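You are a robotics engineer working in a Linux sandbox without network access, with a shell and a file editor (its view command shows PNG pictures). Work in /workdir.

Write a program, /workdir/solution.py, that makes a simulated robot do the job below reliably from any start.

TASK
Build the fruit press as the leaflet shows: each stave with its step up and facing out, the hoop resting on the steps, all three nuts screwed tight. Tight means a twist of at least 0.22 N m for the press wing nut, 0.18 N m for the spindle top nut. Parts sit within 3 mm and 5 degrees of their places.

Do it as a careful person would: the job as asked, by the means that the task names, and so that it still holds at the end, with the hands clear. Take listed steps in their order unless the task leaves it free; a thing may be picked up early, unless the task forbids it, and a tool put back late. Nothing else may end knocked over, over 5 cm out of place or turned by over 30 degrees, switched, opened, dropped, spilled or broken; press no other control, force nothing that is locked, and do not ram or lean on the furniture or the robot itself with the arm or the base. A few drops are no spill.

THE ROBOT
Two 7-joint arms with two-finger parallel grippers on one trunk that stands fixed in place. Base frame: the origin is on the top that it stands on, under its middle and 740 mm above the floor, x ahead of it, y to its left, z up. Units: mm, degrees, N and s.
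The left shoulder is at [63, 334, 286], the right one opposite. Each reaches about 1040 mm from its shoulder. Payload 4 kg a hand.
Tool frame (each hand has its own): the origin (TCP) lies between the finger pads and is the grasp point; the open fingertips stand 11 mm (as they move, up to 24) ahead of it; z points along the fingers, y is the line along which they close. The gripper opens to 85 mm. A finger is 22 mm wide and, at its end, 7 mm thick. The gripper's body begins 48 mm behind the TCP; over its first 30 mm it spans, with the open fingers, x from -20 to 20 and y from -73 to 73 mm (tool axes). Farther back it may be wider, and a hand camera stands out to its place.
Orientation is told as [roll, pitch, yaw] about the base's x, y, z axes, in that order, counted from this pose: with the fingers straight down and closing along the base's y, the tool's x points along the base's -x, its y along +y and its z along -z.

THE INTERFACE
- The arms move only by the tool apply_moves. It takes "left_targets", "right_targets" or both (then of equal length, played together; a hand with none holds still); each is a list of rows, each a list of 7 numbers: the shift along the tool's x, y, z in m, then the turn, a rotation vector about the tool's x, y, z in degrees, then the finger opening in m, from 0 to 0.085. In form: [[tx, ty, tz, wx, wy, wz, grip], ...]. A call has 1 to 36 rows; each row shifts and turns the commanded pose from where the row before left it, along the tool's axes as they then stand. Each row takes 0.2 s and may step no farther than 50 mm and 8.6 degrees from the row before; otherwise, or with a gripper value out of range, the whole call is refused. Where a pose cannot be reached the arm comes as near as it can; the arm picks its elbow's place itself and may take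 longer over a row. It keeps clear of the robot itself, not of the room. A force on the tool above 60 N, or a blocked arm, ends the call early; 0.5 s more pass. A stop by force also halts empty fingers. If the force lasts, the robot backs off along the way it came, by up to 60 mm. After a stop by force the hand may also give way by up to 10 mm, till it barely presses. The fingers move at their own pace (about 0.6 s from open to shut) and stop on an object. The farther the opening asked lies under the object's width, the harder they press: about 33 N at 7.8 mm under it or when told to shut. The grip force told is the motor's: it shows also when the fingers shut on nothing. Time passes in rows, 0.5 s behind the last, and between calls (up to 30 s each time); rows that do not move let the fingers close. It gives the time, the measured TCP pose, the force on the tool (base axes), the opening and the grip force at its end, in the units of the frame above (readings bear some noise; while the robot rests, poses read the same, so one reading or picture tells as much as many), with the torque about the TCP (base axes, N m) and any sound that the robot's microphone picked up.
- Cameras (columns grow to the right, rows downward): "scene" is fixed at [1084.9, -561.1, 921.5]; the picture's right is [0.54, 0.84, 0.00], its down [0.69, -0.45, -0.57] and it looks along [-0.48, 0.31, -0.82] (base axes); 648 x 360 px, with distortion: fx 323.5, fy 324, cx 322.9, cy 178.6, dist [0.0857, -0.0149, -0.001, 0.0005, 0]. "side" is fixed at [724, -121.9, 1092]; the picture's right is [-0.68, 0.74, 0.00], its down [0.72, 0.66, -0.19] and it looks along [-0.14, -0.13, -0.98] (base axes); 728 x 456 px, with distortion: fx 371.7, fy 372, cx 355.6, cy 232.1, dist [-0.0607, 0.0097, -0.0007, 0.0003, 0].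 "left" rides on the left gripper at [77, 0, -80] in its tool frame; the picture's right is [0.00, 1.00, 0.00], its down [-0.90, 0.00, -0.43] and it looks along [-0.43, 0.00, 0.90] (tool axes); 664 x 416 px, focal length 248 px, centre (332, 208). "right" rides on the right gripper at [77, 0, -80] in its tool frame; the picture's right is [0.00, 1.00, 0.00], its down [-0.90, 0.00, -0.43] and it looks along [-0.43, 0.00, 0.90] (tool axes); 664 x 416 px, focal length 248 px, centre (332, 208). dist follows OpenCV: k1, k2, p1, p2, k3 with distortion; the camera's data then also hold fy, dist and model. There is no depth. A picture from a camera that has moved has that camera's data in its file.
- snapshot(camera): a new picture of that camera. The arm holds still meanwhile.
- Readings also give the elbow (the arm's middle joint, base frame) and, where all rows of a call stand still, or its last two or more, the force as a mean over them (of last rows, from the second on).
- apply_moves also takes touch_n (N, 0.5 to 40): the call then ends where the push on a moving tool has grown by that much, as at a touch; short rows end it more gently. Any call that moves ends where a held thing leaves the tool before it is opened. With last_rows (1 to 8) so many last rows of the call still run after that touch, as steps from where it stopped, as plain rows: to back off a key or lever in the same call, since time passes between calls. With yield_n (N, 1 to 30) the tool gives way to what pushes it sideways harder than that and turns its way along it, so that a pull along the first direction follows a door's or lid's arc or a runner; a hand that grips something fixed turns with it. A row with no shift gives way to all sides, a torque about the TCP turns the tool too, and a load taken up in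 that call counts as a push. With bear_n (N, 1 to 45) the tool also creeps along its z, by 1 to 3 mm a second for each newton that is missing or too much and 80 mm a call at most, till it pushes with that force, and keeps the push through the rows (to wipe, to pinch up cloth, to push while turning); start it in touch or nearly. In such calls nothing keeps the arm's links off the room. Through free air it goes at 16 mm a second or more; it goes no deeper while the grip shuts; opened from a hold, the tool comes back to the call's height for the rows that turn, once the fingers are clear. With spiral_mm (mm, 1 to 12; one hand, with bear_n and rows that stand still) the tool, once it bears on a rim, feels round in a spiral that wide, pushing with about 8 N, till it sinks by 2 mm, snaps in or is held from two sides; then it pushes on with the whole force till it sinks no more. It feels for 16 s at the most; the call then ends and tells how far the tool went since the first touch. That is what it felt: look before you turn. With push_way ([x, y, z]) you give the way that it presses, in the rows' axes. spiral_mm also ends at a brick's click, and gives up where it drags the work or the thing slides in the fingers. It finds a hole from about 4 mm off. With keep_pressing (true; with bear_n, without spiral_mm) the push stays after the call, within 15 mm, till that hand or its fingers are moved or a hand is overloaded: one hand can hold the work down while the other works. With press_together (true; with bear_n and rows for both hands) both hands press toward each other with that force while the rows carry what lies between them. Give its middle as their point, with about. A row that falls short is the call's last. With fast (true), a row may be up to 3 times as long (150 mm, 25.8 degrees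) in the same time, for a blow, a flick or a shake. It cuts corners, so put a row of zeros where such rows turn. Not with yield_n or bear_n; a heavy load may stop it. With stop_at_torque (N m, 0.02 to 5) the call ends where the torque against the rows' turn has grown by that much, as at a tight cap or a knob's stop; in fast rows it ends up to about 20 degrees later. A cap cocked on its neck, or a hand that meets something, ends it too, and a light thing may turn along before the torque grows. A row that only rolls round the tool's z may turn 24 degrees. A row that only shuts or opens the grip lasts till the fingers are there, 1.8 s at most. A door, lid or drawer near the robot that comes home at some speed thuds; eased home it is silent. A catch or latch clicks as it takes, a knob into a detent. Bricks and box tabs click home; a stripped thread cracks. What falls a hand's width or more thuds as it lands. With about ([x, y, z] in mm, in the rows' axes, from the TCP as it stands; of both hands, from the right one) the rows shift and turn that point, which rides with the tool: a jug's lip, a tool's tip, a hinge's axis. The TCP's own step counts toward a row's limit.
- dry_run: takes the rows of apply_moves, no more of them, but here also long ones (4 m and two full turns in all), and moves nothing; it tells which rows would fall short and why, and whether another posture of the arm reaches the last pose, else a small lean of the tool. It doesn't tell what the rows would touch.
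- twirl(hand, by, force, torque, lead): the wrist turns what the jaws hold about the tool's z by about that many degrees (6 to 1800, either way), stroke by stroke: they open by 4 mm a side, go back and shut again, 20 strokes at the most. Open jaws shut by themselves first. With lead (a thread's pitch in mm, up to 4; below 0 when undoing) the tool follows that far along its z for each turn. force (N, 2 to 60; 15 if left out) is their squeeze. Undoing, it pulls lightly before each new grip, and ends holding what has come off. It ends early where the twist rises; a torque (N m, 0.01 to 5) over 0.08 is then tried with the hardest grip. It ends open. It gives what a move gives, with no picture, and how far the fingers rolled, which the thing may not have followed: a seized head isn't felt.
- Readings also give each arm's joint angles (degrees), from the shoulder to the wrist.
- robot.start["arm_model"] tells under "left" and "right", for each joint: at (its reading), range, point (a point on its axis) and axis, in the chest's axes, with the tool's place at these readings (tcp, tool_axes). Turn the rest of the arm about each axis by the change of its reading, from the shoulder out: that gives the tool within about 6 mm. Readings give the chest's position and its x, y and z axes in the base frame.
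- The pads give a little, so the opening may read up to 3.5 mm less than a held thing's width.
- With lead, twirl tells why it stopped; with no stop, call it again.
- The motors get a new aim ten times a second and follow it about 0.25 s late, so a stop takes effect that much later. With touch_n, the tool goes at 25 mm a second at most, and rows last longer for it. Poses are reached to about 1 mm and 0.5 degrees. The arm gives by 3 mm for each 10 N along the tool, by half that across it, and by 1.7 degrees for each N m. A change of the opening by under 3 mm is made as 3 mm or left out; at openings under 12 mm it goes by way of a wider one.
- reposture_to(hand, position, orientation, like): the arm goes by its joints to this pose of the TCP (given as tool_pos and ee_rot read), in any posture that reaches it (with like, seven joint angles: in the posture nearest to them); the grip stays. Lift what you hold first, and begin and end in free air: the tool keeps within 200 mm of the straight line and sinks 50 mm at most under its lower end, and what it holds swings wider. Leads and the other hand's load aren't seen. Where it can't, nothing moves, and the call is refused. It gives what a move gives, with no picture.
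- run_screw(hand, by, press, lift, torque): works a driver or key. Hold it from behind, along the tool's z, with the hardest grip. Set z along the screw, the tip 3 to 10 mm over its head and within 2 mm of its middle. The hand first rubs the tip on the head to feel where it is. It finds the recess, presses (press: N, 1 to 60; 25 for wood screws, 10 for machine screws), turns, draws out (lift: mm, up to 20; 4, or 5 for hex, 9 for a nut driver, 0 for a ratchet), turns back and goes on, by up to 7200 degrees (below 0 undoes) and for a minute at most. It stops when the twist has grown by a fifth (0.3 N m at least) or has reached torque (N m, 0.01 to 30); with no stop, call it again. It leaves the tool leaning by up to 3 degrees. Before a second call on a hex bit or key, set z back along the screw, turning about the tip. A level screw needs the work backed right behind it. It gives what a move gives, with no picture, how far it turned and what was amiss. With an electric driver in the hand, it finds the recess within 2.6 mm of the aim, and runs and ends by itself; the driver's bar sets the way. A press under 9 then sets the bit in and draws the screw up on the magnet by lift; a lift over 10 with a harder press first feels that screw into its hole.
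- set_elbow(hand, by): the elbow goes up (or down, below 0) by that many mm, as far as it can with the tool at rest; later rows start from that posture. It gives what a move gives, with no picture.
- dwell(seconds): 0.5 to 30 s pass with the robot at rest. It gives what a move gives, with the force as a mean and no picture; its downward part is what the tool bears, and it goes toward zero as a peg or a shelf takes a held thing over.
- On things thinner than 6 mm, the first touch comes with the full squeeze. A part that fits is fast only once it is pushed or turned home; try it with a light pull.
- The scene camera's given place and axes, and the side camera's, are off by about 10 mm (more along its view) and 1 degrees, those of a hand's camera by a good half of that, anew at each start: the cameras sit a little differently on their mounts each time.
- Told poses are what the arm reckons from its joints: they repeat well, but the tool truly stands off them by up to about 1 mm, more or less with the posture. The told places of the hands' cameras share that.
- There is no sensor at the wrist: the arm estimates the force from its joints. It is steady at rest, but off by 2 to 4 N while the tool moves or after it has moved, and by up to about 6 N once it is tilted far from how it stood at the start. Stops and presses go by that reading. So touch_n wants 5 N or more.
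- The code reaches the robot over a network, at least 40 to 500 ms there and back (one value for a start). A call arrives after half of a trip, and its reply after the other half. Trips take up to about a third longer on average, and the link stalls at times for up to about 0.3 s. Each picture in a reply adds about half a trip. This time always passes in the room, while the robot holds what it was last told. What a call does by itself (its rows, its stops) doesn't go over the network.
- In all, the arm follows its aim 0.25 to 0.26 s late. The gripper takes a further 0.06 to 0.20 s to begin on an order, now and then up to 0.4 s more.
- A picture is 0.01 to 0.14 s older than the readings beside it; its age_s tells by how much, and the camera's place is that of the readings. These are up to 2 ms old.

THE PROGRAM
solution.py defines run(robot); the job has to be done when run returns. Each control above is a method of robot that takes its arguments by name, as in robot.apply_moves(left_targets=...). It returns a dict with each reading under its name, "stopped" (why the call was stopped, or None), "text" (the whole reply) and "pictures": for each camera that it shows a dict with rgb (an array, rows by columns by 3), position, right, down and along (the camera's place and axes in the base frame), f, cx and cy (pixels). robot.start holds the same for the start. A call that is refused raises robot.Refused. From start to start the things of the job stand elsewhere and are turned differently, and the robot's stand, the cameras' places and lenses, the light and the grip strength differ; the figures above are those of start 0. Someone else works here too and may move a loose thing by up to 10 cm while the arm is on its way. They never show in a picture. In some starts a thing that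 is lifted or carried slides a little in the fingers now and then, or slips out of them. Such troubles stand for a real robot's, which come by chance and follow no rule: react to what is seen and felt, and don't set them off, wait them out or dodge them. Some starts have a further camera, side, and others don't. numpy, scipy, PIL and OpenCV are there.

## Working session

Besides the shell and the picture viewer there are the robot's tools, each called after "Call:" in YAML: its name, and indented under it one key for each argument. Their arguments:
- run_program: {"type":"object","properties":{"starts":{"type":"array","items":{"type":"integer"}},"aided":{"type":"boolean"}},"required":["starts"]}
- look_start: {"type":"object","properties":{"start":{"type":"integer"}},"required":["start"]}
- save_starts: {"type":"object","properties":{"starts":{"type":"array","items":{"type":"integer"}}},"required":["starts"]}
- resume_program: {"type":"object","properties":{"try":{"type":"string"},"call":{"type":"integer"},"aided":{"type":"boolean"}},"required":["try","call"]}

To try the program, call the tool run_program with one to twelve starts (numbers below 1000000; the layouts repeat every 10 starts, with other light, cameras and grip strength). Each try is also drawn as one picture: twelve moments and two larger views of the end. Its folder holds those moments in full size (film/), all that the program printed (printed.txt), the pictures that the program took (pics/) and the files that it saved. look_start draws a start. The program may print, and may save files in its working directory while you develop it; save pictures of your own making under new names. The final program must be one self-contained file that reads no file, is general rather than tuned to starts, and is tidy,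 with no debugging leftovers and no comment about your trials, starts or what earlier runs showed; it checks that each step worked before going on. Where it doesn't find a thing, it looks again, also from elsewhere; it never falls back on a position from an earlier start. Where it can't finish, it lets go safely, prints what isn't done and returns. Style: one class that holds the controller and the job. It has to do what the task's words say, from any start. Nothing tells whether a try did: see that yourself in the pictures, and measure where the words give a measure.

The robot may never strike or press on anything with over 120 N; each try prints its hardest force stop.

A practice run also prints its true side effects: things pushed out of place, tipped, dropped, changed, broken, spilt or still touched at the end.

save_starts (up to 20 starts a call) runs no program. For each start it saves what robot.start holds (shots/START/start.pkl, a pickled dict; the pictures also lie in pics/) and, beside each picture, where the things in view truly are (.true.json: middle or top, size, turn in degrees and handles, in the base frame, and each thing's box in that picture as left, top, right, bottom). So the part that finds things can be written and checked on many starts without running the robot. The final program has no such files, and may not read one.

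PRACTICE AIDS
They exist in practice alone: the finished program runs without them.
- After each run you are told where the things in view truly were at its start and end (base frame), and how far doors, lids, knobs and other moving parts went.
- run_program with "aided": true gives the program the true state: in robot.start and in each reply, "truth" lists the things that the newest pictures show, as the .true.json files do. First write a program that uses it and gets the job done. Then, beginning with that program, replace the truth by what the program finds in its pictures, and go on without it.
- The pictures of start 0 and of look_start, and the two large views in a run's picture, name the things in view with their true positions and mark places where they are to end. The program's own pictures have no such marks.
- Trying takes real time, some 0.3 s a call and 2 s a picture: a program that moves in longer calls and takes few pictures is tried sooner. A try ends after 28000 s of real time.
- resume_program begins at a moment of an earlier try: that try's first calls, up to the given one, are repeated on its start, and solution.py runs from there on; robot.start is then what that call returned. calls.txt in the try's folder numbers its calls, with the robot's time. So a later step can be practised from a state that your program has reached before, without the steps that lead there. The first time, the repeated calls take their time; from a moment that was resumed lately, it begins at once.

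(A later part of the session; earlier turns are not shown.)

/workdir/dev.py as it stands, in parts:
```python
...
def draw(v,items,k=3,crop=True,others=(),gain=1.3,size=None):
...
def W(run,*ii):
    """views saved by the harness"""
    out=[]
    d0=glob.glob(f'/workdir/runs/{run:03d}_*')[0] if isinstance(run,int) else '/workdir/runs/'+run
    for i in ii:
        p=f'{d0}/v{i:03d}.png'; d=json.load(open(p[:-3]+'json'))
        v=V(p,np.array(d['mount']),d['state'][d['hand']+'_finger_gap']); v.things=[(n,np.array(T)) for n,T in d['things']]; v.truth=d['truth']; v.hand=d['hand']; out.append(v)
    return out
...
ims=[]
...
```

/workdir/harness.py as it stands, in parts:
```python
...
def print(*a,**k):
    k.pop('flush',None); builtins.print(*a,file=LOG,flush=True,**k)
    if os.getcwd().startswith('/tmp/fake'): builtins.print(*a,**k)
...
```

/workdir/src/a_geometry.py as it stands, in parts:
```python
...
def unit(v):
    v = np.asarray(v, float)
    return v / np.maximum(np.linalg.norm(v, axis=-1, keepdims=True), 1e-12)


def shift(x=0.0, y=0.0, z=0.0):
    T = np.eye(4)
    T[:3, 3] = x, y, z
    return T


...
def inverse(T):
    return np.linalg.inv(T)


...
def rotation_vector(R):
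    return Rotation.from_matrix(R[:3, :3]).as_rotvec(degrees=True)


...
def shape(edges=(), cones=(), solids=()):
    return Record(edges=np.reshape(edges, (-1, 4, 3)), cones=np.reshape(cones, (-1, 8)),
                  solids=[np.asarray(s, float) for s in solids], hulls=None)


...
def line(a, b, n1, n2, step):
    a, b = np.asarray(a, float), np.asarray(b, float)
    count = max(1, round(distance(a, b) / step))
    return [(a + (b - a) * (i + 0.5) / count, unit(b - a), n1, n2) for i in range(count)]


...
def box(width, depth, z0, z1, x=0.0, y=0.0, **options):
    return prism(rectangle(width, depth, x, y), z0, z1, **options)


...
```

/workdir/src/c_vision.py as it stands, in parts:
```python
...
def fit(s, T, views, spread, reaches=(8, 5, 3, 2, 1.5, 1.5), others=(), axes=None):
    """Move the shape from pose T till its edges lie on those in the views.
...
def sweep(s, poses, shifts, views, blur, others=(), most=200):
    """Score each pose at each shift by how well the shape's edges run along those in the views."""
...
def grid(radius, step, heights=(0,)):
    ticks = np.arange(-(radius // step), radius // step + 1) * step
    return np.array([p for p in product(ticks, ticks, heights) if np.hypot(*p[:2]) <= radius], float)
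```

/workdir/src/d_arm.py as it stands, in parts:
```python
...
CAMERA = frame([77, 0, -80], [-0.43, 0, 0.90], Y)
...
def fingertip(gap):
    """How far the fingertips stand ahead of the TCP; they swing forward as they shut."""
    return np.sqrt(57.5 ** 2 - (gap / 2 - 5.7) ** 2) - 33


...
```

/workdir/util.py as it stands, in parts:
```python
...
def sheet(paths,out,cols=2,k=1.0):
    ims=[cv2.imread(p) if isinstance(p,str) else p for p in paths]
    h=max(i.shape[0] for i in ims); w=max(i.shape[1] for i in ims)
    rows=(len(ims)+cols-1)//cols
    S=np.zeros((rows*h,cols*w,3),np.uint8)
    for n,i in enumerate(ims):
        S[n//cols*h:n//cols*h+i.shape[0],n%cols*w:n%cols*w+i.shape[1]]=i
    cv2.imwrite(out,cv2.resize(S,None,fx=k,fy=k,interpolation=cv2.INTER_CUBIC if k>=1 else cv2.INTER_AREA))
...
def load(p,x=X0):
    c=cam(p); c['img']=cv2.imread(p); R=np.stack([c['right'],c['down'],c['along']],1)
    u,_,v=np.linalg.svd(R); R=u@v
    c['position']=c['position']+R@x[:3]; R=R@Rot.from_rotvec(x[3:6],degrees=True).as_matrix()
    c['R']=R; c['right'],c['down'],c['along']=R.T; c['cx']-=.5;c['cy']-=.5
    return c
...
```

View /workdir/v/a.png

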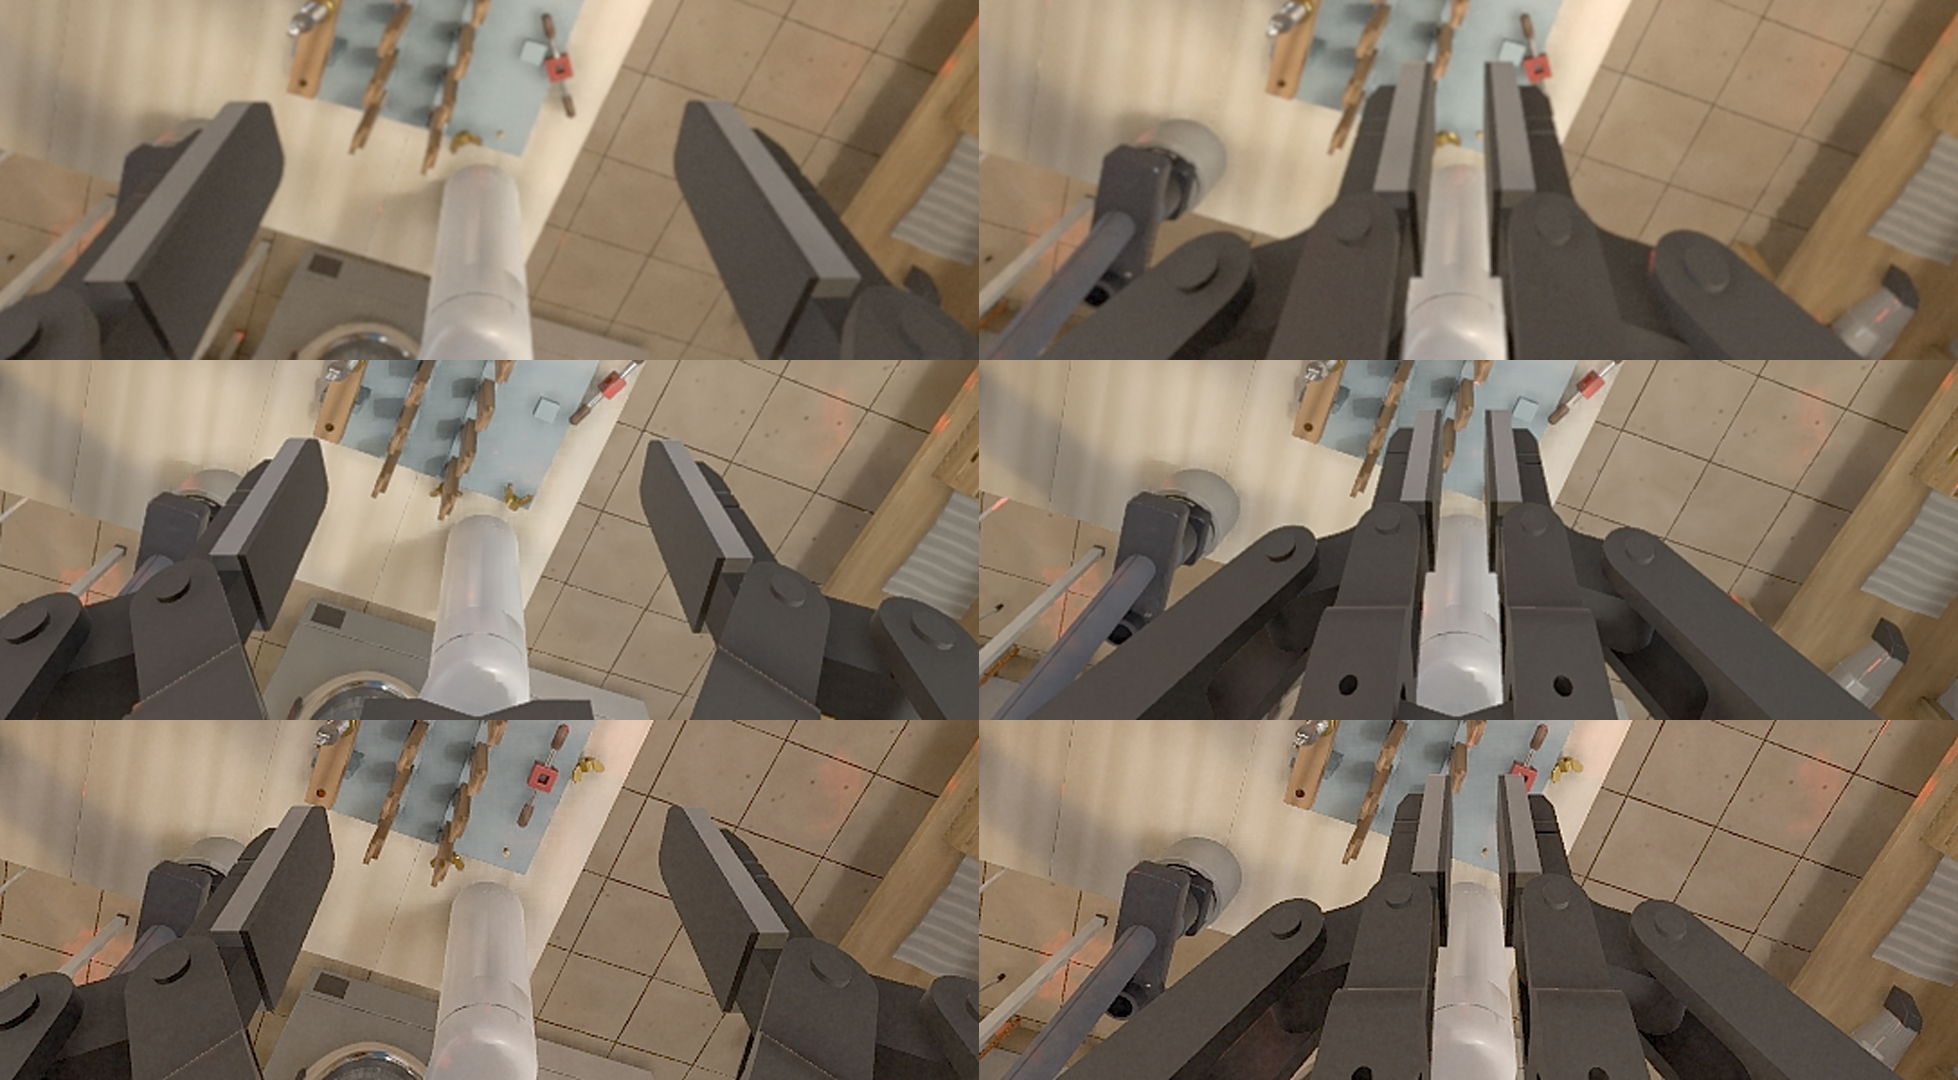

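```bash
cd /workdir && cat > t11.py <<'E'
from t10 import *
def make_pads(gap,t=.7,th=6.35,L=37.5,w=22.,dz=0.,dg=0.):
    tip=fingertip(gap)+dz; y=gap/2+dg; E=[]
    for s in (1,-1):
        c=[(w/2,s*(y+t),tip),(w/2,s*(y+t+th),tip),(w/2,s*(y+t+th),tip-L),(w/2,s*(y+t),tip-L)]
        for a,b in zip(c,c[1:]+c[:1]):
            a,b=np.array(a),np.array(b); u=unit(b-a); E+=line(a+u*.8,b-u*.8,X,X,1.2)
        if gap>40:
            E+=line((w/2-1,s*y,tip),(1-w/2,s*y,tip),X,X,1.2)+line((-w/2,s*y,tip-1),(-w/2,s*y,tip-25),X,X,1.2)
    return shape(E,solids=[box(1,1,900,901).solids[0]])
def toolview(v):
    u=Record(**vars(v)); u.pose=CAMERA.copy(); u.free=np.ones_like(v.free); u.slopes={}; return u
def fingers(v,gap,**P):
    u=toolview(v); s=make_pads(gap,**P)
    shifts=grid(16,1.5,np.arange(-36,37,3))@CAMERA[:3,:3].T
    sc=sweep(s,[np.eye(4)],shifts,[u],2,most=100)[0]
    T=shift(*shifts[sc.argmax()])
    r=fit(s,T,[u],(3,3,3,1,1,1),(5,3,2,1.5,1.5))
    return r,inverse(CAMERA)@inverse(r.pose)@CAMERA
def vec(M): return np.r_[M[:3,3],rotation_vector(M)]
if __name__=='__main__':
    ref=pickle.load(open('mounts19.pkl','rb')); ims=[]
    for (s,h),x in ref.items():
        o=0 if h=='right' else (15 if s not in (26,29) else 13)
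        ms=[];t=time.time()
        for i in (0,1,2,3,4,6):
            v=W(f'019_start{s}',o+i)[0]; r,M=fingers(v,85.3); ms.append(vec(M))
        ms=np.array(ms); print(s,h[0],np.median(ms,0),'sd',ms.std(0),'vs sift',np.median(ms,0)-x,round(r.share,2),round(time.time()-t,1))
        if len(ims)<4: ims.append(draw(toolview(v),[(make_pads(85.3),r.pose)],5,gain=2))
    sheet(ims,'v/a.png',1)
E
python t11.py
```

```text
20 r [-3.3   3.08 16.33 -0.41 -1.59  0.19] sd [2.1  0.3  0.57 0.08 0.89 0.48] vs sift [ 2.63 -0.73 -0.87 -0.73 -1.    0.21] 0.48 0.9
20 l [ 3.74  2.3   1.85  0.05 -0.44 -0.17] sd [1.59 0.26 0.36 0.12 0.63 0.21] vs sift [ 0.73 -1.51 -0.76 -0.57 -0.31  0.02] 0.48 0.8
21 r [-0.96  5.5   5.98  0.42  1.44 -0.12] sd [0.24 0.26 0.17 0.2  0.1  0.07] vs sift [-3.02  5.79 -4.29  0.84  1.36 -0.45] 0.52 0.8
21 l [ 1.45 -2.63  0.65  0.13 -1.16  0.57] sd [0.17 0.24 0.25 0.14 0.07 0.1 ] vs sift [ 2.98 -0.1   1.29 -0.12 -1.31  0.54] 0.51 0.8
22 r [ 1.89 -0.59 21.12 -0.11  0.19 -0.01] sd [1.7  0.69 0.07 0.32 0.81 0.21] vs sift [ 2.14 -0.85 -0.9  -0.39 -0.23 -0.11] 0.46 0.8
23 r [-9.47  0.18  4.51 -0.17  1.56 -0.73] sd [0.42 0.55 0.98 0.21 0.1  0.42] vs sift [-1.51 -0.2  -0.99 -0.24  1.05 -0.73] 0.48 0.8
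23 l [ 0.71 -6.53 -7.35  0.47  0.19 -0.44] sd [1.32 0.29 0.26 0.16 0.47 0.27] vs sift [-1.66 -0.31 -0.45  0.28  0.49 -0.27] 0.59 0.7
24 r [11.02  2.25  6.75 -0.37 -1.15 -0.06] sd [0.43 0.33 0.69 0.07 0.09 0.29] vs sift [ 3.96  1.7  -0.91 -0.25 -1.37  0.75] 0.49 0.7
25 r [-1.92 -1.67 -3.47 -0.08  1.2  -0.8 ] sd [0.33 0.47 0.32 0.31 0.09 0.13] vs sift [-3.34 -1.56 -0.81 -0.24  1.32 -0.67] 0.55 0.8
25 l [ 6.14  0.17 -3.57  0.02 -1.49  0.57] sd [0.15 0.3  0.15 0.22 0.06 0.04] vs sift [ 3.19  0.23  0.24  0.23 -1.32  0.49] 0.51 0.8
26 r [-4.98  6.05  5.37  0.02  1.07 -0.28] sd [0.15 0.21 0.11 0.19 0.09 0.05] vs sift [-3.71 -0.34 -0.36 -0.23  1.51 -0.45] 0.52 0.8
26 l [-0.88  5.07 -4.29 -0.35 -0.04 -0.15] sd [2.04 0.23 0.66 0.07 0.67 0.53] vs sift [-0.69  0.25  1.7  -0.1   0.26 -0.03] 0.48 0.8
27 r [-1.73 -2.61  1.04  0.04 -0.1  -0.19] sd [0.54 0.19 0.17 0.12 0.22 0.16] vs sift [ 0.29 -2.12 -0.52 -0.68  0.18 -0.17] 0.55 0.8
27 l [-2.16  3.59 12.48 -0.28  1.72 -0.74] sd [0.9  0.6  0.54 0.45 0.39 0.18] vs sift [-3.09 -0.26 -0.73 -0.    1.33 -0.34] 0.52 0.8
28 r [-1.29  6.27  2.33 -0.08 -0.98  0.16] sd [0.25 0.25 0.19 0.18 0.1  0.11] vs sift [ 3.51  0.07 -0.57 -0.09 -1.37  0.41] 0.5 0.8
29 r [-0.98  2.16 24.07  0.66  0.05 -0.27] sd [2.54 0.63 0.46 0.58 1.18 0.47] vs sift [-0.09 -0.07  0.13  0.3  -0.09 -0.06] 0.44 0.8
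29 l [-5.01  1.34 -5.12  0.19  1.52 -0.51] sd [0.59 0.67 0.95 0.29 0.11 0.42] vs sift [-3.71  1.21 -1.04  0.47  1.26 -0.67] 0.49 0.8
```

View /workdir/v/a.png

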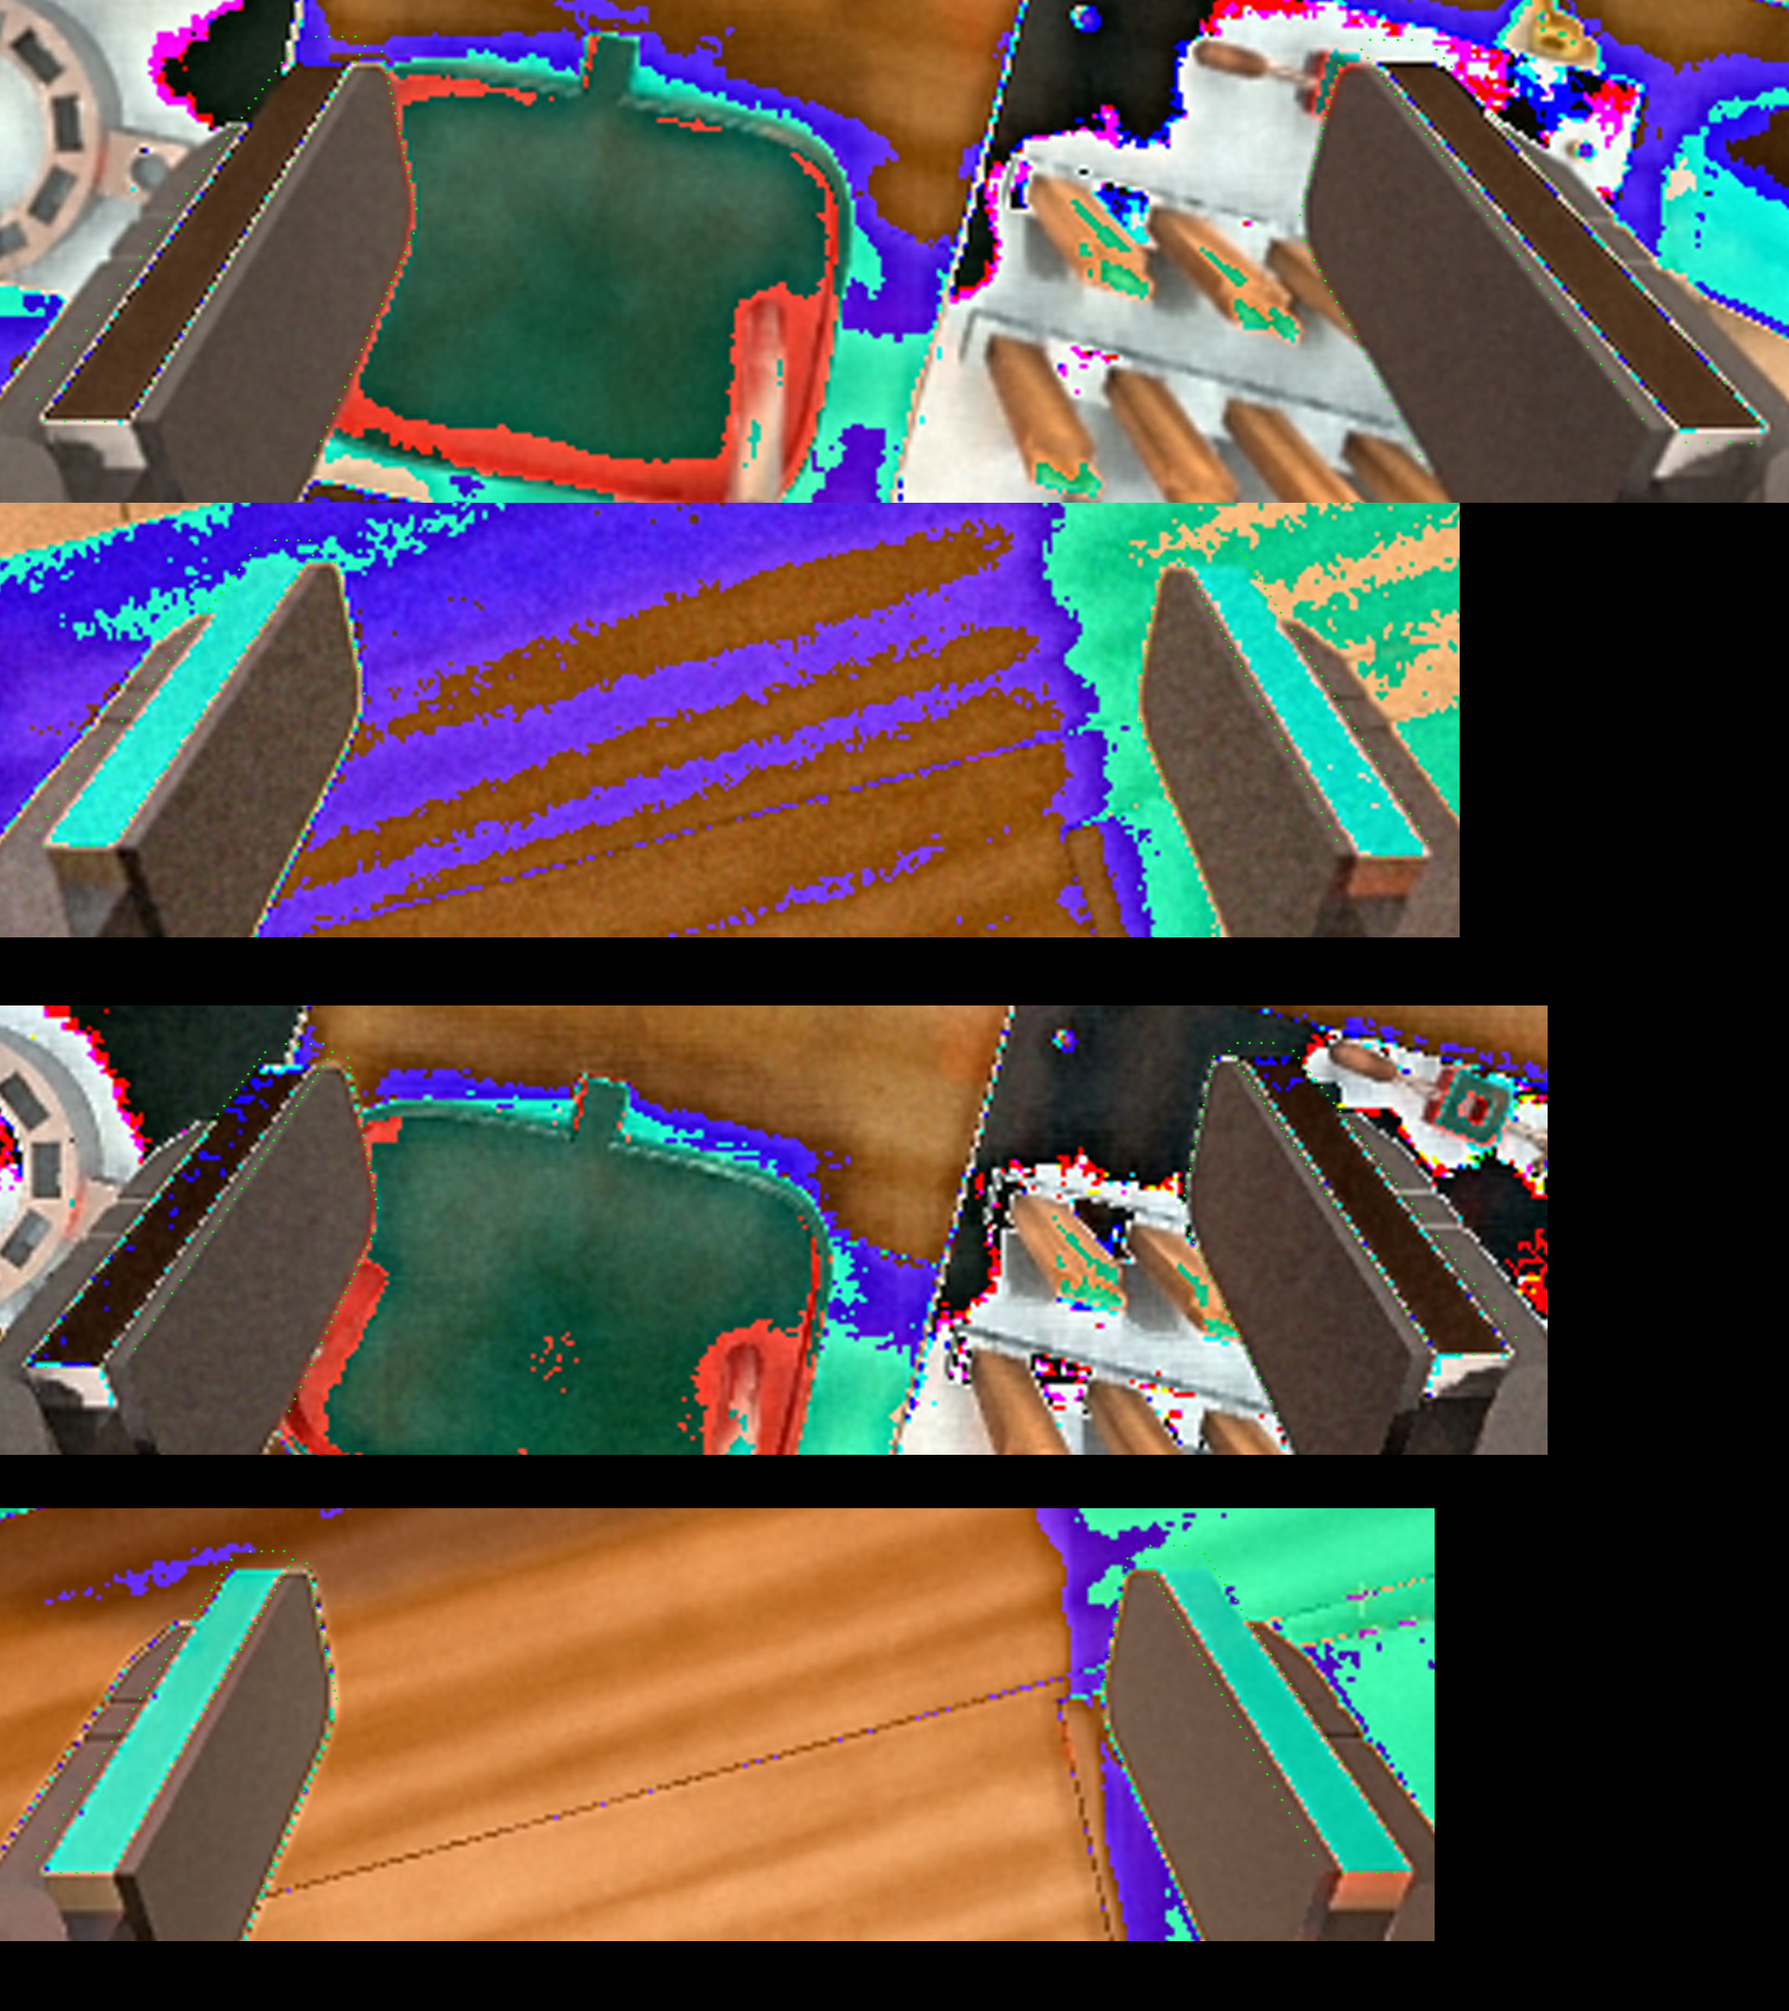

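```bash
cd /workdir && ls && wc -l src/*.py harness.py dev.py exp/*.py
```

```text
__pycache__
ba.py
base.py
dev.py
exp
fake.py
harness.py
kin.py
lg.sh
mk.sh
mounts19.pkl
nuts0.pkl
pics
runs
shots
solution.py
src
start0
t1.py
t10.py
t11.py
t2.py
t3.py
t4.py
t5.py
t6.py
t7.py
t8.py
t9.py
util.py
v
  283 src/a_geometry.py
  120 src/b_parts.py
  154 src/c_vision.py
  144 src/d_arm.py
  104 src/d_grips.py
  377 src/e_control.py
  114 harness.py
   66 dev.py
   63 exp/e1.py
   38 exp/e10.py
   34 exp/e11.py
   35 exp/e2.py
   30 exp/e3.py
    5 exp/e4.py
   33 exp/e5.py
   10 exp/e6.py
   19 exp/e7.py
   33 exp/e8.py
   42 exp/e9.py
   48 exp/s1.py
   10 exp/t.py
 1762 total
```

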